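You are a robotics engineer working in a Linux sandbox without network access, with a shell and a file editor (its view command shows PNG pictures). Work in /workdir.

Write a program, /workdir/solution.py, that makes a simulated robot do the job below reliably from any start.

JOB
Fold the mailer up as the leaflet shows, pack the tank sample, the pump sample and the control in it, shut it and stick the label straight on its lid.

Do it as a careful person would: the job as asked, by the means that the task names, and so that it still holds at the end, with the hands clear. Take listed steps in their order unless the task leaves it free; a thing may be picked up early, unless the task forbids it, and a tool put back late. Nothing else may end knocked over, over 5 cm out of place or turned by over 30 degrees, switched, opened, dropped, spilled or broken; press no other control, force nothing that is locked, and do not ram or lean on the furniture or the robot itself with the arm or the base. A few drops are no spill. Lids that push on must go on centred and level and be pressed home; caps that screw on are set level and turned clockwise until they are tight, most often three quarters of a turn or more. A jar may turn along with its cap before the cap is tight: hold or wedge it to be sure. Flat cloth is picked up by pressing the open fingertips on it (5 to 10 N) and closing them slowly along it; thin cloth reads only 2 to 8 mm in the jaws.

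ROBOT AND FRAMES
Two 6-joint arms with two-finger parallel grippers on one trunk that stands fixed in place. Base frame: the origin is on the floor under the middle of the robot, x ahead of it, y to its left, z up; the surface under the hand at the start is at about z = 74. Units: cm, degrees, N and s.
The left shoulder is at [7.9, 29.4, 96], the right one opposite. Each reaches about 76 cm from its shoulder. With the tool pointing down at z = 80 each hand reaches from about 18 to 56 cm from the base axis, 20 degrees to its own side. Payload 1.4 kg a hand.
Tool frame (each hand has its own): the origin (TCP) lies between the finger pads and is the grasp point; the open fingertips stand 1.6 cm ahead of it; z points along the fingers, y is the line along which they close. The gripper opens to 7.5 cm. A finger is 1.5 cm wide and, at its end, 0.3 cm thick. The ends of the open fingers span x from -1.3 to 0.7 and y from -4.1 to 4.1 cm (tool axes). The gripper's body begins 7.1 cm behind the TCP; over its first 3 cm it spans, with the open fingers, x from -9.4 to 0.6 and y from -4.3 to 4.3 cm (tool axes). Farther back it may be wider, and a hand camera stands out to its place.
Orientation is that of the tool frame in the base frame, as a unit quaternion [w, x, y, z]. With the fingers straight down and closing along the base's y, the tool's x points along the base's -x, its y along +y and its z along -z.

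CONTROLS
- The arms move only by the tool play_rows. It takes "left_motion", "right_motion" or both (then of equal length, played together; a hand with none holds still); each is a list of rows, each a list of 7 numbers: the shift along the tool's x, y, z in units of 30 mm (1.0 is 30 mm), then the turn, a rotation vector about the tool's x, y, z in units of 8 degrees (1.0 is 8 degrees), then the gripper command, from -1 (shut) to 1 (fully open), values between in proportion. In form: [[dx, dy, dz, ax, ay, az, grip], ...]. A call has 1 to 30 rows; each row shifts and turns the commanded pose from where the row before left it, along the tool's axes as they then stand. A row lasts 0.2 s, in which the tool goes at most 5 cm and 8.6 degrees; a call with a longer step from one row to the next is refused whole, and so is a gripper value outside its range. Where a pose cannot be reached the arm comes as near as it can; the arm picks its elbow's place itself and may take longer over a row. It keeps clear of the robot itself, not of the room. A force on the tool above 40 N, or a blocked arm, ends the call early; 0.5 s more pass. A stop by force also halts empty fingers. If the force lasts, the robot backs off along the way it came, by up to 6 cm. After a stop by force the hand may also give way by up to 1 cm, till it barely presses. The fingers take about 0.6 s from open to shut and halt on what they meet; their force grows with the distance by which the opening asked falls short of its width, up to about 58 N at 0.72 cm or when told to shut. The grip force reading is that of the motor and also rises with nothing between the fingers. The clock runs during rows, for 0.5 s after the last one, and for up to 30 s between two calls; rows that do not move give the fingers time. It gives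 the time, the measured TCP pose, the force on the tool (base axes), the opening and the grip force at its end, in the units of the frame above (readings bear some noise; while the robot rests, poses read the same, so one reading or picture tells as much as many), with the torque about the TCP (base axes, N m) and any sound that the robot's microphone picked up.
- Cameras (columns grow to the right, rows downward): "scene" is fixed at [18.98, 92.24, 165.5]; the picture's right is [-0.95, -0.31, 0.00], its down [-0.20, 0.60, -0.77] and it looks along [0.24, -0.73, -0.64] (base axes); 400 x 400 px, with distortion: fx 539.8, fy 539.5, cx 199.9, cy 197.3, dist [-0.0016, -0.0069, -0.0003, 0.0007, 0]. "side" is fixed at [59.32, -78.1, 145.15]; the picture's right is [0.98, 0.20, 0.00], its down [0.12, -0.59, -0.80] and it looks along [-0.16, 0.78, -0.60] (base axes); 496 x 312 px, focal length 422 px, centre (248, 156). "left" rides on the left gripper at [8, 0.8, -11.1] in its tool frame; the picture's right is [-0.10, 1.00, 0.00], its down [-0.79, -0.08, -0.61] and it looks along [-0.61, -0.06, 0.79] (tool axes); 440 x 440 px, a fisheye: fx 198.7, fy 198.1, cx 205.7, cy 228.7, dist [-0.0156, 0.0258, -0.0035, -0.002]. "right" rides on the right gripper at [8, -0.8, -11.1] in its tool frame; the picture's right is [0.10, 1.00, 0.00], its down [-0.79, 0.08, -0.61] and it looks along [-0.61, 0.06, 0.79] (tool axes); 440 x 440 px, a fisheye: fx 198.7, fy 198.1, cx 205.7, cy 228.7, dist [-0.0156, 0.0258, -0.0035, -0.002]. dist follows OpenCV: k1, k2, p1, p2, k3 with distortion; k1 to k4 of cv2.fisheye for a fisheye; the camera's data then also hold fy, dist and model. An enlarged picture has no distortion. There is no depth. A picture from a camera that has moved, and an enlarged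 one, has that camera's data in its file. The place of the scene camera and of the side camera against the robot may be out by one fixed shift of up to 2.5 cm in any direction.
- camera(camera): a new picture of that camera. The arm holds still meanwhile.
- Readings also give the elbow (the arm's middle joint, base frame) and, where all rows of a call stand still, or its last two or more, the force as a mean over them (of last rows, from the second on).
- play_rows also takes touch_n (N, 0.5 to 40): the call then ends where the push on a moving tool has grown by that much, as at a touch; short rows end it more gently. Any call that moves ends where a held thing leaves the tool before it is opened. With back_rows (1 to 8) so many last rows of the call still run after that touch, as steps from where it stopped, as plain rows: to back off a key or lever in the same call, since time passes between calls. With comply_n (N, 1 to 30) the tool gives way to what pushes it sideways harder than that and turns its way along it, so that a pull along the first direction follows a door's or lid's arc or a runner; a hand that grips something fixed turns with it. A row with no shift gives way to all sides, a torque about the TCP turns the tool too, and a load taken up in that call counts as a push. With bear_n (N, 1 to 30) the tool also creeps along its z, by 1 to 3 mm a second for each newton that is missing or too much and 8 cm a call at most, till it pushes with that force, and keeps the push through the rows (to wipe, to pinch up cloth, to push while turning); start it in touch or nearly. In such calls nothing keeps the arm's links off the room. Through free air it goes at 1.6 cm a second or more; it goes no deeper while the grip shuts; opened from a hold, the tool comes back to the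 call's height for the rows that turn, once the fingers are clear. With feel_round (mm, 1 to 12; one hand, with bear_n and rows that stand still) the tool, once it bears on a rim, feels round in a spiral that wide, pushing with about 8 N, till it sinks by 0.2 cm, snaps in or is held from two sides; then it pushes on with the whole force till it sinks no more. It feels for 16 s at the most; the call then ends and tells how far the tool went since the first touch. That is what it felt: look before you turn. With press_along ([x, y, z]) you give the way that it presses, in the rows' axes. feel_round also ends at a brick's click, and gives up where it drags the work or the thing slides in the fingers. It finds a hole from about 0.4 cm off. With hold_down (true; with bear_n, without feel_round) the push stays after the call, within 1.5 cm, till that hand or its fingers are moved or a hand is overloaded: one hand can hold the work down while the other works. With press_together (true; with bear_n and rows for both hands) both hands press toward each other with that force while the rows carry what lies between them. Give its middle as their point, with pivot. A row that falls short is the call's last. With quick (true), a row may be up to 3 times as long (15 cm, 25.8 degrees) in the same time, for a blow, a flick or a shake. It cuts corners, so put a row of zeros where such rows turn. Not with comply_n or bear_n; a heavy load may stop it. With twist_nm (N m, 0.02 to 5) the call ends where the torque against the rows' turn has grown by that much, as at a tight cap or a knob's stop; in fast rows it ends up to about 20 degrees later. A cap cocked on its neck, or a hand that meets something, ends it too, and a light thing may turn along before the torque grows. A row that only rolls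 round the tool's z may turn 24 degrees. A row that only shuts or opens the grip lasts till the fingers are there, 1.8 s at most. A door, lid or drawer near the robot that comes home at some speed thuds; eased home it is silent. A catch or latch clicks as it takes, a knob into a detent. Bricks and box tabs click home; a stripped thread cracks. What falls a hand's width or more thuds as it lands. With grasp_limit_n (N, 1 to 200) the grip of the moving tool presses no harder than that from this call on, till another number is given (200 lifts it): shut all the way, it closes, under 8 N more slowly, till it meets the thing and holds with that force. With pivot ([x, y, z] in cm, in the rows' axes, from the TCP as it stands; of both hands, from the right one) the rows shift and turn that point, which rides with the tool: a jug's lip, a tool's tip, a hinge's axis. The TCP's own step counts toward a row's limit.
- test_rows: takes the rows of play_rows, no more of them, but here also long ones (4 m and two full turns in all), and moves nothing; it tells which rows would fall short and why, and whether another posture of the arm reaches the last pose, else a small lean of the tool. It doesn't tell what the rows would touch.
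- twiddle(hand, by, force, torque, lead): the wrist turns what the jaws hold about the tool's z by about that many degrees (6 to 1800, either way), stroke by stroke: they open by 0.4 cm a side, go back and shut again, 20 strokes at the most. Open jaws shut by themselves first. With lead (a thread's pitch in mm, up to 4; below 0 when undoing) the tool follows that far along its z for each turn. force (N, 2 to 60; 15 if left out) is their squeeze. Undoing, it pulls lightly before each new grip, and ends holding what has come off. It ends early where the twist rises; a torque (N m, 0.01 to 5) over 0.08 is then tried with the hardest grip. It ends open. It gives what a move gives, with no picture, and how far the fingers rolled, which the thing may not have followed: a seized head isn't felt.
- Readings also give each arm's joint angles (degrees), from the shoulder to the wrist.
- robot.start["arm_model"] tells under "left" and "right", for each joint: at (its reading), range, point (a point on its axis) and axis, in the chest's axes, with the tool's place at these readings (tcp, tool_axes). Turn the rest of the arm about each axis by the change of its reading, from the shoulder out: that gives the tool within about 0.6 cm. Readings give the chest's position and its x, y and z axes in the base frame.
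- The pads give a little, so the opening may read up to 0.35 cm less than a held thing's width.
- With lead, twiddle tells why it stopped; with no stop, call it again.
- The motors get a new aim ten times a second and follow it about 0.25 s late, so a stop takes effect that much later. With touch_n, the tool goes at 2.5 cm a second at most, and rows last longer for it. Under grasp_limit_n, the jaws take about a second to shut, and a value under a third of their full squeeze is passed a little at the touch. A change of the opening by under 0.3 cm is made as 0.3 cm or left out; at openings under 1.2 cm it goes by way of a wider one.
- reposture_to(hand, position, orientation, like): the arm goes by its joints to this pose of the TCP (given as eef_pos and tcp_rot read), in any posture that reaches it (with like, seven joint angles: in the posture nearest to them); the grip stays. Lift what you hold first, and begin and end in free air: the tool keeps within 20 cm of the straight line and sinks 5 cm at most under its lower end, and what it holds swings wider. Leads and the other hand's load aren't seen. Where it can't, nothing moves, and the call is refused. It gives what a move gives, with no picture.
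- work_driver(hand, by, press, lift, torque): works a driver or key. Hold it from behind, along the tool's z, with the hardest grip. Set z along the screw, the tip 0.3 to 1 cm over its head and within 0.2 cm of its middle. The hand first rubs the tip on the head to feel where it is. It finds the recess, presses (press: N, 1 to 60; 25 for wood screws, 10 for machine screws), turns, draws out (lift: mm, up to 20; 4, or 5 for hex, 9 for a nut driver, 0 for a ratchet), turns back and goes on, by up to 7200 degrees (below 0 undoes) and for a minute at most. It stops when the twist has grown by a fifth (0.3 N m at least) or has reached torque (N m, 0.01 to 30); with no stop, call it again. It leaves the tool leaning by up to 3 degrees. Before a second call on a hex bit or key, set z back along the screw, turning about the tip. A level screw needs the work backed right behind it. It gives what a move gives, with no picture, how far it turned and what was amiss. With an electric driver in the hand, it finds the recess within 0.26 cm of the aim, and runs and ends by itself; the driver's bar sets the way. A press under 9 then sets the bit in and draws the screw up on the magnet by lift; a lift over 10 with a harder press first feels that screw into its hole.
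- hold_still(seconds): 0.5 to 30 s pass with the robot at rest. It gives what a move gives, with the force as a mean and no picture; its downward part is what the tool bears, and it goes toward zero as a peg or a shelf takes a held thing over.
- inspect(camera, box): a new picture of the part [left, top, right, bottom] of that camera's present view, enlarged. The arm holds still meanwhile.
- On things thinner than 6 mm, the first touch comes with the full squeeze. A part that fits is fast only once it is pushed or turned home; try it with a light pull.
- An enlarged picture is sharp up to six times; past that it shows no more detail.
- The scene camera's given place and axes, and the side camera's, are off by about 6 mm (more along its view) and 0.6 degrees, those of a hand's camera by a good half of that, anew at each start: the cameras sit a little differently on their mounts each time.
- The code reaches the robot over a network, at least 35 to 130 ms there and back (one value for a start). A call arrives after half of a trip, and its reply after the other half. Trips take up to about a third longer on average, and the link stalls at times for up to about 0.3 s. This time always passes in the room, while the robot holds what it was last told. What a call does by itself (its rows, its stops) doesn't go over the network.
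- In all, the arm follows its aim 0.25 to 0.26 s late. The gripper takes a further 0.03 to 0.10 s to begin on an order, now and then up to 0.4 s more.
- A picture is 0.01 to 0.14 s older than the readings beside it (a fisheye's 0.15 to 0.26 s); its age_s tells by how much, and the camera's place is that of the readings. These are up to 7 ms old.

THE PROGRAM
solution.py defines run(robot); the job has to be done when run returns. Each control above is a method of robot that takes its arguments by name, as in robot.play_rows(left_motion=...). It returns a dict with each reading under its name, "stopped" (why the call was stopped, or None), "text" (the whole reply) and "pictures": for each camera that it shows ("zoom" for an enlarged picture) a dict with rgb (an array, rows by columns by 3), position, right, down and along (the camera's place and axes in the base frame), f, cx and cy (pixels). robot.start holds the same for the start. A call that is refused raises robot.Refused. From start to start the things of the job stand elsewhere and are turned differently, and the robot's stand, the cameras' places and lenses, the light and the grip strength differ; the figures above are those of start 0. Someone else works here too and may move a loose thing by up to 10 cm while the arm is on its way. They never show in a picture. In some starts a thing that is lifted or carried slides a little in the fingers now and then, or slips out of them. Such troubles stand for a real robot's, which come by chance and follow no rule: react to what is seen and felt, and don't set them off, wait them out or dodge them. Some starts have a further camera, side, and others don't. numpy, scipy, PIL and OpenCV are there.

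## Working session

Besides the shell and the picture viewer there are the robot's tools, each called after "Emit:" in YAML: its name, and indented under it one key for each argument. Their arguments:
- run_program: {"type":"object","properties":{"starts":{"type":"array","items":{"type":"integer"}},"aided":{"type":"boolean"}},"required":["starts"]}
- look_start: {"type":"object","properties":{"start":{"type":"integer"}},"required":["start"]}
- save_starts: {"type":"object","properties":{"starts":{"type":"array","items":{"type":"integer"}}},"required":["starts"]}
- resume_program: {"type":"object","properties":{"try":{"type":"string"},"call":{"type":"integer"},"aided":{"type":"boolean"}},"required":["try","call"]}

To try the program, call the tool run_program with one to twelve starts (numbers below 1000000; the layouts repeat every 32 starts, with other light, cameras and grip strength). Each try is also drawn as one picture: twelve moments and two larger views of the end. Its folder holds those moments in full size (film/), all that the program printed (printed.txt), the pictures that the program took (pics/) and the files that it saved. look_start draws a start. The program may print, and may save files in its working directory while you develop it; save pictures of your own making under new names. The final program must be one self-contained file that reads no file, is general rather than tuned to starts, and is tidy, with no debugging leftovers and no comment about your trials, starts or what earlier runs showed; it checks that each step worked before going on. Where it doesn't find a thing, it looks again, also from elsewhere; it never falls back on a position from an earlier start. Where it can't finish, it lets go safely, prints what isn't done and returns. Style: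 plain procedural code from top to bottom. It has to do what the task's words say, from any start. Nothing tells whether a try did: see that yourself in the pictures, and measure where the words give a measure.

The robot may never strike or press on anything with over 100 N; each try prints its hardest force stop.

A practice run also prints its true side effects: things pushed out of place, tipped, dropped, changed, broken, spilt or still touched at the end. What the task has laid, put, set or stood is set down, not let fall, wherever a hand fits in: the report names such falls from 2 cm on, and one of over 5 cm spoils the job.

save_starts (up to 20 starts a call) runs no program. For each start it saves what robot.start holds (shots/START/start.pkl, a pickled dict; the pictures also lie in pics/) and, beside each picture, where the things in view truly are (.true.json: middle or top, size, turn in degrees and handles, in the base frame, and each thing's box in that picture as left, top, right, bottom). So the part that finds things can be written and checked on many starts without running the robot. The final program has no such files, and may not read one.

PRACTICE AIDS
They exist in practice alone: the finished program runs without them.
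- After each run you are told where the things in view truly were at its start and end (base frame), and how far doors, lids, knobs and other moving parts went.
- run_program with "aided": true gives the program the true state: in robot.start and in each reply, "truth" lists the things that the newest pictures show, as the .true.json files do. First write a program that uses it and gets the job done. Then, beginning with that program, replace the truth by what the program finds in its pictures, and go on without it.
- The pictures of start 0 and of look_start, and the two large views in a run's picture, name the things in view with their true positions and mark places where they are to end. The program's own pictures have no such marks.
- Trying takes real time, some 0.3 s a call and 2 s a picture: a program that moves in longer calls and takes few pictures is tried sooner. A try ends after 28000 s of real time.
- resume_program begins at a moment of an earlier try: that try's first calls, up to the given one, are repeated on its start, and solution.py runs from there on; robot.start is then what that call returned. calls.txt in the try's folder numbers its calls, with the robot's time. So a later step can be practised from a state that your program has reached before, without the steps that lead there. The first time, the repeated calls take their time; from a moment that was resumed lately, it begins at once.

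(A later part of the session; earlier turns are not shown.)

```bash
cd /workdir; cat src/i_plan.py src/g_jars.py
```

```text
# ---------------------------------------------------------------- where to work

FOLDING = ('walls', 'front', 'right', 'left')


def work(stops, card):
    """What a stage needs: the stops of the hands, and as balls the mailer, it with the hands, and the open hands."""
    return dict(stops=stops, card=card, balls=np.vstack([card] + [hand_balls(*stop) for _, stop in stops]),
                bulk=np.vstack([hand_balls(p, R, OPEN) for _, (p, R, _) in stops]))


def stage_needs():
    """The work of prying with either hand and of each later stage, laid out with the mailer at the origin."""
    kept = K['pose'], K['folds']
    K['pose'], K['folds'] = np.zeros(3), {}
    prying = {hand: work([(hand, pry_stops(hand, 0)[0]), (hand, pry_stops(hand, 25)[-1]), ('right', wall_grip(58, frame_of((0, 2, 0)))),
                          ('right', wall_grip(68))], np.vstack([mailer_balls(), mailer_balls(frame_of((0, 3, 0)))])) for hand in ('right', 'left')}
    moments = [tipping(K['pose'], *moment) for moment in ((*TIPPED[:2], 1, *TIPPED[3:]), (*TIPPED, 11), (*TIPPED, 20), NEARLY, DOWN)]
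    needs = {'walls': work([('right', moments[0][2]['right']), ('left', backed(moments[1][2]['left'], 8.5, 6)), ('left', back_grip(130, grip=FORK)), ('left', back_grip(88))]
                           + [pair for _, _, stops in moments[1:] for pair in stops.items()],
                           np.vstack([mailer_balls(base, folds) for base, folds, _ in moments]))}
    K['folds'] = {'front': 87, 'back': 88}
    holding = [('left', backed(back_grip(88), by, 3)) for by in (0, 4)]
    needs['front'] = work([('right', stop) for stop in (backed(front_wall_stop(40), 5), front_wall_stop(158))] + holding, mailer_balls())
    for hand in ('right', 'left'):
        stops = [back_ear_stop(hand, fold) for fold in (-25, 30, 148)] + [front_ear_stop(hand, fold, 7) for fold in (-35, 0, 30, 65, 100)]
        stops += [backed(stops[0], 3), backed(stops[3], 3)] + [ear_grip(0, 3.5), ear_grip(50, 0)] * (hand == 'right')
        stops += [side_stop(hand, *moment) for moment in (OUTSIDE, UNDER, LEVEL, (0, 90, 90, 4, 0, 45, 5.4), (0, 90, 180, 4, 3.8))]
        holding = (holding + [('left', back_grip(88, lifted(hand, 1))), ('left', backed(back_grip(88), 8, 3))]
                   if hand == 'right' else [('right', side_grip('right', base)) for base in (None, lifted(hand, 1))])
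        needs[hand] = work([(hand, stop) for stop in stops] + holding, mailer_balls())
        K['folds'].update({hand + ' ' + part: 90 for part in ('outer', 'top', 'inner', 'front ear', 'back ear')})
    needs['lid'] = work([(hand, stop) for hand in HANDS for stop in lid_grips(hand, 4.5)[::3]]
                        + [('right', stop) for stop in (wing_stop('right', -25), wing_stop('right', 155), tuck_grip('right', 60, 0),
                                                        ridge_stop('right', 30, 0), ridge_stop('right', 70, 130))]
                        + [('left', stop) for stop in (backed(wing_pinch('left', -25), 4), wing_pinch('left', 174, 30), *behind_stops('left')[::3])],
                        mailer_balls())
    K['pose'], K['folds'] = kept
    return prying, needs


def merit_of(work_, site, enough=-np.inf):
    """How well (up to 10) some work is within reach and clear of feeder and trunk, with the mailer at a site."""
    merit = min(10, 5 * gap(moved(work_['balls'], site), [feeder_block()]) + 2, 4 * gap(moved(work_['bulk'], site), [TRUNK]) + 4)
    origin, axes = frame_of(site)
    for hand, (p, R, _) in work_['stops']:
        if merit > enough:
            merit = min(merit, slack(hand, origin + axes @ (p - TABLE * UP), axes @ R))
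    return merit


def way_clear(card, start, goal):
    """How far the mailer stays from the feeder on the straight way between two poses."""
    poses = np.linspace(start, start + (*(goal - start)[:2], wrap(goal[2] - start[2])), 5)
    return gap(np.vstack([moved(card, pose) for pose in poses]), [feeder_block()])


def best_site(works, liked, neighbour=None):
    """The site of most merit for any of some works: near a liked one, well on the table and with a free way to a neighbouring pose."""
    card, sites, best = works[0]['card'], [], (-np.inf, None)
    for site in np.mgrid[max(33, K['near'] + 6):47:1.5, -8:21:2.0, -110:-59:5.0].reshape(3, -1).T:
        cost = max(0, moved(card, site)[:, 0].max() - K['far']) + (0 if neighbour is None else 4 * max(0, 1.5 - way_clear(card, site, neighbour)))
        cost += 0.7 * max(0, 37.5 - site[0])
        sites += [(np.linalg.norm((site - liked) * (0.4, 0.25, 0.08)) + cost, site, work_) for work_ in works]
    for cost, site, work_ in sorted(sites, key=lambda option: option[0] - merit_of(option[2], option[1], np.inf)):
        best = max(best, (merit_of(work_, site, best[0] + cost) - cost, site), key=lambda option: option[0])
    return best[1]


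def plan_sites():
    """Choose where each stage is done, and note the room that it takes."""
    prying, needs = stage_needs()
    sites = {'walls': best_site([needs['walls']], (40.5, 0, -90))}
    sites['pry'] = best_site(list(prying.values()), beside(sites['walls'], 0, -4, 5), beside(sites['walls'], 0, *TIPPED[:2]))
    for stage, before, liked in (('right', 'walls', (40.5, 0, -90)), ('left', 'right', (40.5, -2, -90)), ('lid', 'left', (40.5, 0, -90))):
        sites[stage] = best_site([needs[stage]], liked, sites[before])
    sites['front'] = best_site([needs['front']], sites['right'], sites['walls'])
    rooms = {'pry': moved(prying['right']['balls'], sites['pry'])}
    for stage, before in zip(needs, ['pry', *needs]):
        rooms[stage] = np.vstack([moved(needs[stage]['balls'], sites[stage]), moved(needs[stage]['card'], (sites[stage] + sites[before]) / 2)])
    K.update(sites=sites, rooms=rooms, prying=prying)


def best_prying(pose):
    """The merit of prying the front wall up at a pose, and the hand to do it."""
    return max((merit_of(work_, pose), hand) for hand, work_ in K['prying'].items())


def lies_well(strokes):
    """Whether the blank's front wall can be pried up where it lies. Less will do after each stroke that was to mend that."""
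    off, begun = K['pose'] - K['sites']['pry'], K['folds'].get('front', 0) > 3
    near = np.linalg.norm(vec(*off[:2], wrap(off[2])) / (3.5, 6, 20)) < (2.2 if begun else 1) and K['pose'][0] > K['near'] + 5 - begun
    return near and best_prying(K['pose'])[0] > min(best_prying(K['sites']['pry'])[0] - 3, 6) - 4 * begun - strokes


def make_room(*rooms):
    for name in JARS:
        if name not in K['jars'] and name not in K['packed']:
            search_jar(name)
    clear_jars(np.vstack(rooms), np.vstack([K['rooms'][stage] for stage in FOLDING]))


def route(goal):
    """Poses by which the mailer gets to a goal, clear of the feeder and well on the table, and the room that this takes."""
    start, card = K['pose'], mailer_balls(frame_of(np.zeros(3)))
    jars, short, best = [jar_block(spot) for spot in K['jars'].values()], wrap(goal[2] - K['pose'][2]), (np.inf,)
    for turning in (short, short - 360 * np.sign(short)) if abs(short) > 130 else (short,):
        t = np.linspace(0, 1, 5 + int(abs(turning) / 12))[1:, None]
        for bow in np.mgrid[-12:13:4.0, -12:21:4.0].reshape(2, -1).T:
            poses = start + t * np.r_[goal[:2] - start[:2], turning] + np.sin(np.pi * t) * np.r_[bow, 0]
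            balls = np.vstack([moved(card, pose) for pose in poses])
            cost = (4 * max(0, 2 - gap(balls, [feeder_block(), TRUNK])) + max(0, balls[:, 0].max() - K['far']) + 0.08 * np.linalg.norm(bow)
                    + 2 * max(0, K['near'] + 5 - (poses[:, 0] - 5 * np.maximum(0, sin(poses[:, 2]))).min()) + 0.5 * max(0, balls[:, 1].max() - 34) + 0.01 * abs(turning)
                    + 0.7 * sum(gap(balls, [jar]) < 0.8 for jar in jars) + 4 * (turning * K['turning'] < 0))
            best = min(best, (cost, turning, poses, balls), key=lambda option: option[0])
    K['turning'] = best[1]
    return best[2:]


# Points of the blank to drag it by, well inside because the fingertips creep over the card.
DRAG_POINTS = [(x, 0) for x in (-11.5, -5.5, 5.5, 11.5)] + [(x, y) for x in (-3.5, 3.5) for y in (-2.5, 8, 13, 16.5)]


def drag_stop(hand, pose, point):
    """The stop at which the shut fingertips stand on a point of the blank, pointing away from the shoulder."""
    origin, axes = frame_of(pose)
    tip = origin + axes @ vec(*point, CARD + 0.2)
    out = (tip - K['arm'][hand]['point'][0]) * (1, 1, 0)
    return tip_at(tip, tool(unit(out) * np.interp(np.linalg.norm(out), (25, 60), (0.1, 0.75)) - UP, -out))


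def drag_postures(hand, poses, point):
    """The arm as balls while it follows a point of the blank along poses, as far as it can."""
    arms = []
    for pose in poses:
        stop = drag_stop(hand, pose, point)
        if (stop[0] + 1.6 * stop[1][:, 2])[0] < K['near'] + 2 or slack(hand, *stop[:2]) < 8:
            break
        if gap(hand_balls(*stop), standing_things()) < 1 or gap(hand_balls(*stop[:2], OPEN), [TRUNK]) < 1:
            break
        arms.append(arm_balls(hand, posture(hand, *stop[:2])[0], SHUT))
    return arms


def drag_blank(poses):
    """Press a fingertip of each hand on the blank and drag it along poses, as far as they can follow."""
    poses, best = [K['pose'], *poses[:7]], (0, 0, None)
    arms = {hand: {point: drag_postures(hand, poses, point) for point in DRAG_POINTS} for hand in HANDS}
    for left, right in ((left, right) for left in DRAG_POINTS for right in DRAG_POINTS):
        span, gaps = np.linalg.norm(np.subtract(left, right)), [gap_between(*pair) for pair in zip(arms['left'][left], arms['right'][right])]
        count = next((k for k, room in enumerate(gaps) if room < 3), len(gaps))
        if span > 14 and count > 1:
            best = max(best, (count + 0.02 * min(gaps[:count] + [10]) - 0.01 * abs(span - 23), count, (left, right)))
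    need(best[1], 'the blank lies out of reach')
    stops = {hand: [drag_stop(hand, pose, point) for pose in poses[:best[1]]] for hand, point in zip(HANDS, best[2])}
    park('right')
    for hand in HANDS:
        travel(hand, (stops[hand][0][0] + 4 * UP, *stops[hand][0][1:]))
    refit()
    if np.linalg.norm((K['pose'] - poses[0]) / (1, 1, 4)) < 1:
        play({hand: stops[hand][:1] for hand in HANDS}, speed=0.8)
        play({hand: stops[hand][:1] * 3 for hand in HANDS}, push={hand: [-force * UP for force in (3, 6, 9)] for hand in HANDS})
        steps = {hand: np.diff([p for p, _, _ in stops[hand]], axis=0) for hand in HANDS}
        drags = {hand: [step / (np.linalg.norm(step) + 0.4 / len(steps[hand])) for step in steps[hand]] for hand in HANDS}
        K['pose'] = np.r_[poses[best[1] - 1][:2], wrap(poses[best[1] - 1][2])]
        play({hand: stops[hand][1:] for hand in HANDS}, speed=2, push={hand: [6 * drag - 9 * UP for drag in drags[hand]] for hand in HANDS})
        play({hand: [(stops[hand][-1][0] + height * UP, *stops[hand][-1][1:]) for height in (0.5, 10)] for hand in HANDS},
             push={hand: 0 for hand in HANDS}, rest=1)


# ---------------------------------------------------------------- jars

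# The TCP's height over a held jar's foot, the jars' places across the mailer, and how the hand may lean.
JAR_GRIP, SEATS, SEAT_ROW, LEANS = 2.9, dict(zip(JARS, (4.3, 0.1, -4.1))), -0.7, (28, 35, 42, 48)


def jar_tool(azimuth, lean):
    return spin(UP, azimuth) @ tool((tan(lean), tan(7), -1), (-1, 0, 0))


def jar_stop(spot, azimuth, lean, foot=0.0, opening=0):
    return vec(*spot[:2], TABLE + foot + JAR_GRIP), jar_tool(azimuth, lean), opening


def jar_approach(spot, others, leans):
    """The best way for the left hand to stand at a jar: its merit, azimuth and lean."""
    blocks, best = [jar_block(other) for other in others] + mailer_blocks() + [TRUNK], (-np.inf, 0, 0)
    for lean in leans:
        for azimuth in sorted(range(-110, 111, 20), key=abs):
            stop = jar_stop(spot, azimuth, lean, 0, 5.6)
            merit = min(16, 12 * min(gap(hand_balls(*backed(stop, by)), blocks) for by in (0, 4)) + 2) - 0.3 * (lean - 28)
            if merit > best[0]:
                best = max(best, (min(merit, slack('left', *stop[:2]), slack('left', *backed(stop, 7)[:2])), azimuth, lean))
    return best


def search_jar(name):
    """Look for a jar all over the table, from further places if need be."""
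    K['jars'].pop(name, None)
    views = [overview('left')] + fixed_views()
    spot = find_jar(views, name)
    if spot is None:
        park('left')
        spot = find_jar(views + fixed_views() + [look('left')], name)
    need(spot is not None, f'the {name} is not in view')
    K['jars'][name] = spot


def pick_jar(name, leans):
    """Take a jar from the table, after a last look from close by. Returns the hand's azimuth and lean."""
    for _ in range(4):
        spot = K['jars'][name]
        merit, azimuth, lean = jar_approach(spot, [other for key, other in K['jars'].items() if key != name], leans)
        need(merit > -3, f'the {name} stands where the left hand cannot take it')
        travel('left', backed(jar_stop(spot, azimuth, lean, 0, OPEN), 7), rest=1)
        seen = find_jar([look('left')], name, spot, 13)
        if seen is None:
            search_jar(name)
            continue
        K['jars'][name] = seen
        if np.linalg.norm(seen - spot) < 1.5:
            settle('left')
            stop = jar_stop(seen, azimuth, lean)
            follow('left', [backed(stop, 5, 5.6), backed(stop, 0, 5.6)], speed=1.5)
            set_jaws('left', 0, rest=4, grasp_limit_n=25)
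            if 2.9 < width('left') < 4:
                K['load'] = name
                del K['jars'][name]
                return azimuth, lean
            set_jaws('left', 5.6, grasp_limit_n=200)
            follow('left', [backed(stop, 7, OPEN)])
    raise Trouble(f'the {name} could not be taken')


def carry_jar(spots, azimuths, lean):
    """Carry the held jar through spots, as low as the other jars allow, with the hand turned as given at each."""
    line = np.vstack([np.linspace(a, b, 20) for a, b in zip(spots, spots[1:])])
    height = 4.8 if any(np.linalg.norm(line - other, axis=1).min() < 7.5 for other in K['jars'].values()) else 2.0
    steps = np.column_stack([spots, azimuths])
    stops = [jar_stop(step[:2], step[2], lean, height) for a, b in zip(steps, steps[1:]) for step in np.linspace(a, b, 3)]
    K['way_down'] = [stops[0], jar_stop(spots[0], azimuths[0], lean)]
    follow('left', stops[:1], speed=1.2, carrying=True)
    follow('left', stops[1:], speed=2.5, turning=7, carrying=True)
    K['way_down'] = stops[::-1] + K['way_down'][1:]
    need(width('left') > 2.9, f"the {K['load']} slipped out")


def set_jar_down(stop, opening):
    p, R, _ = stop
    move('left', p + 0.8 * UP, R, speed=1.2, carrying=True)
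    if fell_behind('left'):
        move('left', p + 0.8 * UP, R, speed=1.2, carrying=True)
    settle('left')
    move('left', p, speed=0.4, push=-2 * UP, rest=1)
    set_jaws('left', opening, grasp_limit_n=200, push=0)
    K.update(load=None, way_down=[])
    follow('left', [backed(stop, 4, opening), (p - 4 * R[:, 2] + 6 * UP, R, opening)], speed=2, rest=1)


def bare_table(views):
    """A map (as of table_map) of how far each place is from anything that does not look like the table."""
    votes = 0
    for view in map(uncovered, views):
        seen = table_map(view, view['open']) > 0.9
        colour = colour_map(view)
        x, y = np.mgrid[0:100:0.5, -60:70:0.5]
        sure = seen & (np.abs(x - 50) < 12) & (y > 0) & (y < 35) & (colour[..., 2] - colour[..., 0] < 0.25)
        if sure.sum() > 200:
            tint = colour - colour.mean(2, keepdims=True)
            rough = cv2.morphologyEx(colour.mean(2), cv2.MORPH_GRADIENT, np.ones((3, 3)))
            plain = (np.abs(tint - np.median(tint[sure], 0)).max(2) < 0.1) & (rough < 0.2)
            votes = votes + seen * np.where(plain, 1.0, -1.0)
    return cv2.distanceTransform(np.uint8(cv2.medianBlur(np.uint8(votes > 0), 3)), cv2.DIST_L2, 3) / 2


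def shift_jar(name, now, later):
    """Set a jar at a handy place out of the way of some balls, if it can be also of those to come later."""
    others, lying, spots = [other for key, other in K['jars'].items() if key != name], mailer_balls(), []
    for spot in np.mgrid[max(26, K['near'] + 4):70:2.0, 6:50:2.0].reshape(2, -1).T:
        block, room = [jar_block(spot)], K['bare'][int(2 * spot[0]), int(2 * spot[1] + 120)]
        if room > 3 and min([np.linalg.norm(spot - other) for other in others] + [9]) > 5.5 and min(gap(now, block), gap(lying, block)) > 1.3:
            spots.append((8 * min(gap(later, block), 2.5) + 2 * min(room, 5) - 0.1 * np.linalg.norm(spot - (50, 22)), tuple(spot)))
    lean = jar_approach(K['jars'][name], others, LEANS)[2]
    spot = next((vec(*spot) for _, spot in sorted(spots, reverse=True)[:60]
                 if jar_approach(spot, others, (lean,))[0] > 6 and jar_approach(spot, others, LEANS[:2])[0] > 8), None)
    need(spot is not None, f'there is no free place for the {name}')
    azimuth, lean = pick_jar(name, (lean,))
    turned = jar_approach(spot, others, (lean,))[1]
    line = np.linspace(where('left')[0][:2], spot, 9)
    handy = line[np.abs(np.linalg.norm(line - K['arm']['left']['point'][0][:2], axis=1) - 38).argmin()]
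    carry_jar([line[0], handy, handy, spot], (azimuth, azimuth, turned, turned), lean)
    set_jar_down(jar_stop(spot, turned, lean), 5.6)
    K['jars'][name] = spot


def clear_jars(now, later):
    now, later = (balls[balls[:, 2] - balls[:, 3] < TABLE + JAR_HEIGHT + 1.5] for balls in (now, np.vstack([later, mailer_balls()])))
    for name in sorted(K['jars'], key=lambda name: -K['jars'][name][0]):
        if gap(now, [jar_block(K['jars'][name])]) < 0.8:
            shift_jar(name, now, later)


def pack_jar(name):
    """Set a jar on its seat in the mailer. One that needs the hand to lean too far for that is first brought nearer."""
    if jar_approach(K['jars'][name], [other for key, other in K['jars'].items() if key != name], LEANS[:2])[0] < 3:
        lane = np.vstack([mailer_balls(), [(*place(-16, y, 3), 6) for y in (0, 5)]])
        shift_jar(name, lane, lane)
    azimuth, lean = pick_jar(name, LEANS[:2])
    x, y, _ = (where('left')[0] - place(0, 0, 0)) @ frame_of(K['pose'])[1]
    round_wing = [place(x, y, 0), place(min(x, -23), max(y, 0), 0), place(-23, -0.3, 0), place(-16.5, -0.3, 0)]
    carry_jar([spot[:2] for spot in round_wing], (azimuth, azimuth, K['pose'][2], K['pose'][2]), lean)
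    refit(back=4)
    need(near_site(K['sites']['lid'], 1.6), 'the mailer has been moved')
    door, seat = place(-13.5, SEAT_ROW, 0), place(SEATS[name], SEAT_ROW, 0)
    follow('left', [jar_stop(door, K['pose'][2], lean, 7.2), jar_stop(seat, K['pose'][2], lean, 7.2)], speed=2.5, carrying=True)
    K['way_down'] = [jar_stop(seat, K['pose'][2], lean, CARD)]
    set_jar_down(K['way_down'][0], 4.4)
    views = [look('left')] + fixed_views(place(0, 0, 3), 30)
    if find_jar(views, name, seat, 2.5, CARD) is not None:
        K['packed'].append(name)
    follow('left', [jar_stop(place(-22, -0.3, 0), K['pose'][2], lean, 9, OPEN)], rest=1)
```

```bash
cd /workdir; cat src/d_sight.py src/d_things.py
```

```text
# ---------------------------------------------------------------- seeing the folded mailer

def rim(outline, spacing):
    """Points along a panel's outline, each with the way along it and the way outward."""
    corners, rows = np.array(outline, float), []
    for a, b in zip(corners, np.roll(corners, -1, 0)):
        d, count = unit(b - a), int(np.linalg.norm(b - a) / spacing) + 1
        out = vec(d[1], -d[0]) * np.sign(vec(d[1], -d[0]) @ (a - corners.mean(0)))
        rows += [[(*(a + (b - a) * k / count), 0), (*d, 0), (*out, 0)] for k in range(count)]
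    return np.array(rows)


COARSE_RIMS = {name: rim(panel[3], 2.5)[:, 0] for name, panel in PANELS.items()}
FINE_RIMS = {name: rim(panel[3], 0.5) for name, panel in PANELS.items()}


def face_toward(view, origin, axes):
    """The origin of that face of a panel which a camera sees."""
    return origin + axes[:, 2] * CARD / 2 * np.sign((view['p'] - origin) @ axes[:, 2])


def silhouette(view, frames):
    mask = np.zeros(view['rgb'].shape[:2], np.uint8)
    rims = [face_toward(view, origin, axes) + COARSE_RIMS[name] @ axes.T for name, (origin, axes) in frames.items()]
    pixels = np.int32(np.clip(project(view, np.vstack(rims)), -2000, 2000) * 16)
    for part in np.split(pixels, np.cumsum([len(points) for points in rims])[:-1]):
        cv2.fillPoly(mask, [part], 1, shift=4)
    return mask


def unhidden(view, blocks=()):
    """The pixels of a view that neither the arms nor the given blocks cover."""
    h, w = view['rgb'].shape[:2]
    mask = in_picture(view, np.mgrid[:w, :h].T.reshape(-1, 2)).reshape(h, w).astype(np.uint8)
    for *centre, radius in view['arms']:
        ray = centre - view['p']
        distance = np.linalg.norm(ray)
        if distance > radius + 2 and ray @ view['R'][:, 2] > 0.1 * distance:
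            u, v = unit(cross(ray, view['R'][:, 0] + 0.1)), unit(cross(ray, cross(ray, view['R'][:, 0] + 0.1)))
            ring = [centre + (radius + 0.02 + 0.005 * distance) * (u * cos(a) + v * sin(a)) for a in range(0, 360, 36)]
            cv2.fillPoly(mask, [np.int32(np.clip(project(view, ring), -2000, 2000))], 0)
    for origin, axes, low, high in blocks:
        corners = origin + np.array(np.meshgrid(*zip(low - 0.4, high + 0.4))).reshape(3, -1).T @ axes.T
        if ((corners - view['p']) @ view['R'][:, 2]).min() > 0:
            cv2.fillConvexPoly(mask, cv2.convexHull(np.int32(np.clip(project(view, corners), -2000, 2000))), 0)
    return mask


def tint_of(rgb):
    f = cv2.GaussianBlur(rgb.astype(np.float32), (0, 0), 0.7)
    return (f[..., 2] - f[..., 0]) / (f[..., 2] + f[..., 0] + 20)


def prepared(view):
    """A view with what the fit needs. Its score is the area (cm2) of a pixel, counted for blue card and against all else."""
    free, tint = unhidden(view, standing_things() + [jar_block(place(SEATS[name], SEAT_ROW, 0)) for name in K['packed']]), tint_of(view['rgb'])
    near = (cv2.dilate(silhouette(view, panel_frames(K['pose'], K['folds'])), np.ones((61, 61))) > 0) & (free > 0)
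    plain = tint[near & (tint < 0.17)]
    limit = np.clip(np.median(plain) if len(plain) else 0, -0.1, 0.08) * 0.55 + 0.16
    size = np.linalg.norm(place(0, 0, 3) - view['p']) / view['f'][0]
    return dict(view, free=free, blue=blueness(view['rgb']), card=np.clip((tint - limit) / 0.07, -1, 1), size=size,
                score=np.clip((tint - limit) / 0.07, -1, 1) * free * np.float32(size ** 2))


def overlap(views, frames):
    return sum(float(view['score'][silhouette(view, frames) > 0].sum()) for view in views)


def edge_marks(view, frames, reach):
    """Points of the panels on the silhouette's edge, where the picture shows that edge, and at how many it could have."""
    mask, marks = silhouette(view, frames), []
    for name, (origin, axes) in frames.items():
        local = FINE_RIMS[name][:, 0] + FINE_RIMS[name][:, 1] * 0.1 + (face_toward(view, origin, axes) - origin) @ axes
        u, n = picture_normals(view, origin + local @ axes.T, FINE_RIMS[name][:, 1] @ axes.T, FINE_RIMS[name][:, 2] @ axes.T)
        edge = in_picture(view, u) & (sample(mask, u + 1.8 * n) + sample(mask, u + 4 * n) == 0) & (sample(mask, u - 3 * n) > 0)
        if edge.any():
            found, fall, _ = find_steps(view['blue'], u[edge], n[edge], reach)
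            good = (fall > 6) & (sample(view['card'], found - 2.5 * n[edge]) > 0.3) & (sample(view['card'], found + 3 * n[edge]) < 0)
            free = sample(view['free'], found + 2 * n[edge]) * sample(view['free'], found - n[edge]) > 0
            marks.append((view, name, local[edge][good & free], found[good & free], n[edge][good & free], free.sum()))
    return marks


def fit_mailer(views, doubts, shift_doubt, others=()):
    """Fit the mailer's pose and the angles of some creases (name: doubt in degrees) to views.

    Other states of its creases are taken up if they fit clearly better.
    Returns whether the views show the blue and the edges that are then to be expected."""
    views, names = [prepared(view) for view in views], list(doubts)
    K['folds'].update(max([{}, *others], key=lambda other: overlap(views, panel_frames(K['pose'], {**K['folds'], **other})) - 4 * bool(other)))
    guess = np.r_[K['pose'], [K['folds'].get(name, 0.0) for name in names]]
    spread = np.r_[shift_doubt, shift_doubt, 4 * shift_doubt, [doubts[name] for name in names]]

    def frames_at(x):
        return panel_frames(x[:3], {**K['folds'], **dict(zip(names, x[3:]))})

    def worth(x):
        return overlap(views, frames_at(x)) - 0.6 * (((x - guess) / spread) ** 2).sum()

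    def misfit(x, marks):
        frames = frames_at(x)
        return np.concatenate([((project(view, frames[name][0] + local @ frames[name][1].T) - found) * n).sum(1) * view['size'] / 0.3
                               for view, name, local, found, n, _ in marks] + [[]])

    x = guess.copy()
    for trials in (np.linspace(-2.5, 2.5, 11), np.linspace(-1, 1, 7), np.linspace(-0.3, 0.3, 5)):
        for step in np.diag(spread):
            x = max((x + k * step for k in trials), key=worth)
    for reach in (0.7, 0.45, 0.3):
        marks = [mark for view in views for mark in edge_marks(view, frames_at(x), float(np.clip(round(reach / view['size']), 2, 9)))]
        x, misfits = robust_fit(lambda x: misfit(x, marks), x, guess, spread, 0.6)
    K['pose'] = x[:3]
    K['folds'].update(zip(names, x[3:]))
    masks = [silhouette(view, frames_at(x)) > 0 for view in views]
    shown = sum((view['score'][mask] > 0).sum() for view, mask in zip(views, masks))
    blue = shown / max(1, sum(view['free'][mask].sum() for view, mask in zip(views, masks)))
    edges = (np.abs(misfits) < 1).sum() / max(40, sum(mark[-1] for mark in marks))
    K['quality'] = blue, edges, sum(mark[-1] for mark in marks)
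    return blue > 0.75 and edges > 0.55


def flap_angle(view, name, angles):
    """The angle at which a flap's free edges fit a view best. They show even in front of other card."""
    _, hinge, outward, _ = PANELS[name]
    edge = FINE_RIMS[name][(FINE_RIMS[name][:, 0, :2] - hinge) @ outward > 1]
    colour, free = np.log(cv2.GaussianBlur(view['rgb'].astype(np.float32), (0, 0), 0.7) + 12), unhidden(view)
    slope = np.stack([cv2.Sobel(colour, -1, 1, 0), cv2.Sobel(colour, -1, 0, 1)], 3) / 8

    def evidence(angle):
        origin, axes = panel_frame(name, {name: angle})
        u, n = picture_normals(view, origin + edge[:, 0] @ axes.T, edge[:, 1] @ axes.T, edge[:, 2] @ axes.T)
        steps = np.linspace(-0.35, 0.35, 7) / pixel_size(view, origin + axes @ edge[0, 0])
        near = np.clip(np.round(u[:, None] + steps[:, None] * n[:, None]).astype(int), 0, np.array(free.shape[::-1]) - 1)
        across, along = (np.abs(np.einsum('nkcd,nd->nkc', slope[near[..., 1], near[..., 0]], d)).sum(2) for d in (n, n[:, ::-1] * (1, -1)))
        return np.mean(np.minimum((across - along).max(1), 0.2) * (sample(free, u) > 0))

    return max(angles, key=evidence)


def peek(hand):
    """Take a free hand to where its camera has the mailer in view."""
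    side = SIDE[hand]
    R = tool((0.25, -0.35 * side, -1), (-1, 0.8 * side, 0))
    travel(hand, (within_reach(hand, place(0, 0, 18) + vec(-5, 15 * side, 0), R), R, OPEN), rest=1)


def refit(*free_hands, others=(), **doubts):
    """Look where the mailer is now, and at the creases named (with _ for a space). It may have been moved a good way.

    A free hand goes to look if the cameras show too little of it."""
    doubts = {name.replace('_', ' '): doubt for name, doubt in doubts.items()}
    pose, folds, points = K['pose'], dict(K['folds']), mailer_balls()[:, :3]
    if free_hands and sum(showing(points).values()) < 0.7:
        peek(free_hands[0])
    views = views_of(points)
    for shift_doubt, loose in ((0.8, ()), (0.8, ('front', 'back', 'lid')), (4.0, ()), (6.0, ('front', 'back', 'lid'))):
        K['pose'], K['folds'] = pose, dict(folds)
        if shift_doubt > 5:
            for hand in free_hands[:1]:
                peek(hand)
            views = fixed_views() + [look(hand) for hand in HANDS if hand in showing(points)]
            if folds.get('back', 0) < 20:
                K['pose'] = search_blank(views, np.arange(0, 360, 4))[0]
        if views and (others or shift_doubt > 1):
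            fit_mailer(views, {}, shift_doubt)
        if views and fit_mailer(views, {**doubts, **{name: max(8, doubts.get(name, 0)) for name in loose}}, 0.8, others):
            return
    K['pose'], K['folds'] = pose, folds
    raise Trouble('the mailer does not look as it should')


# ---------------------------------------------------------------- seeing the jars and the label

JARS = ('tank sample', 'pump sample', 'control')
CAP = JAR_HEIGHT - 0.45
LABEL_HALF = vec(3.0, 4.0)


def cap_colour(rgb, name):
    """How much each pixel has the colour of a jar's cap (yellow, red or green), from 0 to 1."""
    f = cv2.GaussianBlur(rgb.astype(np.float32), (0, 0), 0.7)
    r, g, b = np.moveaxis(f / (f.sum(2, keepdims=True) + 15), 2, 0)
    strength = (np.minimum(g - b, 0.42 - 3 * np.abs(r - g - 0.09)) / 0.25, (r - np.maximum(g, b)) / 0.36, (g - np.maximum(r, b)) / 0.15)
    return np.clip(strength[JARS.index(name)], 0, 1)


def best_place(views, images, z, shape, near=None, radius=0.0):
    """Where on a level a shape fits the views' images best: the place, and the mean fit in the views that show it."""
    fits, shares = [], []
    for view, image in zip(views, images):
        seen = table_map(view, view['open'], z)
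        shares.append(np.clip(cv2.filter2D(seen, -1, np.abs(shape) / np.abs(shape).sum()) * 3 - 1.8, 0, 1))
        fits.append(cv2.filter2D(table_map(view, image, z) * seen, -1, shape) * shares[-1])
    fit = sum(fits) / (np.maximum(sum(shares), 1) + 0.25)
    x, y = np.mgrid[0:100:0.5, -60:70:0.5]
    fit[(x < 15) | (x > 85)] = -1
    if near is not None:
        fit[np.hypot(x - near[0], y - near[1]) > radius] = -1
    k = np.unravel_index(np.argmax(fit), fit.shape)
    return vec(x[k], y[k]), fit[k]


def uncovered(view):
    return view if 'open' in view else dict(view, open=unhidden(view).astype(np.float32))


def find_jar(views, name, near=None, radius=0.0, foot=0.0):
    """Where a jar stands, with its foot so far over the table; None if the views do not show it."""
    views, z = [uncovered(view) for view in views], TABLE + foot + CAP
    images = [cap_colour(view['rgb'], name) for view in views]
    r = np.hypot(*np.mgrid[-4:4.1:0.5, -4:4.1:0.5])
    disc, ring = r < 1.6, (r > 2.6) & (r < 3.6)
    spot, fit = best_place(views, images, z, np.float32(disc / disc.sum() - 1.3 * ring / ring.sum()), near, radius)
    if fit < (0.25 if foot else 0.42):
        return None
    offsets, middles = np.mgrid[-3.4:3.5:0.1, -3.4:3.5:0.1].reshape(2, -1).T, []
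    offsets = offsets[np.linalg.norm(offsets, axis=1) < 3.4]
    for view, image in zip(views, images):
        u = project(view, np.column_stack([spot + offsets, np.full(len(offsets), z)]))
        colour = sample(image, u)
        cap = colour > (np.percentile(colour, 90) + np.percentile(colour, 20)) / 2
        if np.percentile(colour, 90) > 0.5 and 800 < cap.sum() < 2200:
            whole = sample(view['open'], u[cap]).mean()
            middles.append((spot + offsets[cap].mean(0), (whole ** 8 + 0.01) / np.linalg.norm(view['p'] - vec(*spot, z)) ** 3))
    return np.average([m for m, _ in middles], 0, [w for _, w in middles]) if middles else spot


def whiteness(view, size):
    """How white each pixel is, with print filled in; a pixel is so many cm wide."""
    f = cv2.GaussianBlur(view['rgb'].min(2).astype(np.float32), (0, 0), 0.6)
    return cv2.morphologyEx(f / np.percentile(f, 99.5), cv2.MORPH_CLOSE, np.ones((2 * int(0.35 / size) + 1,) * 2))


def pixel_size(view, point):
    return np.linalg.norm(point - view['p']) / view['f'][0]


def colour_map(view):
    """A view laid onto the table (as of table_map), as logarithms of its colours."""
    return np.log(np.stack([table_map(view, channel) for channel in cv2.split(cv2.GaussianBlur(view['rgb'], (0, 0), 1).astype(np.float32))], 2) + 8)


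def table_edge(views):
    """How far ahead the table begins: at the farthest even step in colour that runs right across the views. None if they show none."""
    x = np.arange(0, 100, 0.5)
    seen, stepping = np.full(len(x), 20), np.zeros(len(x))
    for view in views:
        bare = table_map(view, (blue_score(view['rgb']) <= 0) * np.float32(unhidden(view, standing_things()))) > 0.9
        free = cv2.erode(np.uint8(bare), np.ones((9, 3)))[:, 60:190] > 0
        steps = cv2.filter2D(colour_map(view), -1, np.float32([[-1], [-1], [0], [0], [0], [1], [1]]) / 2)[:, 60:190]
        for k in np.flatnonzero((free.sum(1) > 10) & (x > 15) & (x < 44)):
            usual = np.median(steps[k, free[k]], 0)
            seen[k] += free[k].sum()
            stepping[k] += (steps[k, free[k]] @ usual > 0.18 * np.linalg.norm(usual)).sum() * (np.linalg.norm(usual) > 0.18)
    clear = stepping / seen > 0.5
    return x[clear & (x > x[clear].max() - 3)].mean() if clear.any() else None


def search_label(views, near=None, radius=0.0):
    """Poses at which something white lies on something dark like the label on its feeder, the likeliest first."""
    images = [np.clip(whiteness(view, 0.17), 0.25, 1) for view in views]
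    grid, found = np.mgrid[-11:11.1:0.5, -11:11.1:0.5].transpose(1, 2, 0), []
    for yaw in range(-170, -9, 10):
        x, y = np.moveaxis(grid @ spin(UP, yaw)[:2, :2], 2, 0)
        white = (np.abs(x) < 2.8) & (np.abs(y) < 3.8)
        dark = (np.abs(x) < 5.4) & (y > -0.8) & (y < 9.3) & ((np.abs(x) > 3.5) | (y > 4.5))
        rim_ = (np.abs(x) < 4.4) & (np.abs(y) < 5.4) & ((np.abs(x) > 3.3) | (np.abs(y) > 4.3))
        shape = white / white.sum() - 0.7 * dark / dark.sum() - 0.5 * rim_ / rim_.sum()
        spot, fit = best_place(views, images, TABLE + FEEDER_HEIGHT, np.float32(shape), near, radius)
        found.append((fit, (*spot, yaw)))
    return [vec(*pose) for fit, pose in sorted(found, reverse=True)[:6] if fit > 0.18]


def fit_label(views, origin, axes, spread):
    """Fit the label's frame to its edges, within a spread of shifts and turns along its own axes.

    Returns the frame and the share of the unhidden edge that was found."""
    edge = rim([(-3, -4), (3, -4), (3, 4), (-3, 4)], 0.25)
    edge = edge[(np.abs(edge[:, 0, :2]) < LABEL_HALF - 0.3).any(1)]
    views, spread, x = [dict(uncovered(view), white=whiteness(view, pixel_size(view, origin))) for view in views], np.array(spread, float), np.zeros(6)

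    def frame_at(x):
        return origin + axes @ x[:3], axes @ turn(np.radians(x[3:]))

    def misfit(x, marks):
        p, A = frame_at(x)
        return np.concatenate([((project(view, p + local @ A.T) - found) * n).sum(1) * size / 0.15
                               for view, local, found, n, size in marks])

    for reach in (1.4, 0.8, 0.45, 0.25):
        (p, A), marks, shown = frame_at(x), [], 0
        for view in views:
            size = pixel_size(view, p)
            u, n = picture_normals(view, p + edge[:, 0] @ A.T, edge[:, 1] @ A.T, edge[:, 2] @ A.T)
            found, fall, before = find_steps(view['white'], u, n, float(max(2, round(reach / size))))
            free = sample(view['open'], u) > 0.5
            good = free & (fall > 0.07) & (before > 0.45)
            marks.append((view, edge[good, 0], found[good], n[good], size))
            shown += free.sum()
        x, misfits = robust_fit(lambda x: misfit(x, marks), x, 0, spread, max(0.7, reach / 0.4))
    return *frame_at(x), (np.abs(misfits) < 1).sum() / max(shown, 40)


def find_label(views, near=None, radius=0.0):
    """The label's pose on its feeder; None if the views do not show it."""
    views = [uncovered(view) for view in views]
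    fits = [fit_label(views, origin + FEEDER_HEIGHT * UP, axes, (1, 1, 0.03, 0.1, 0.1, 10))
            for origin, axes in map(frame_of, search_label(views, near, radius))]
    p, A, share = max(fits, key=lambda fit: fit[2], default=(None, None, 0))
    return vec(p[0], p[1], np.degrees(np.arctan2(A[1, 0], A[0, 0]))) if share > 0.5 else None
```

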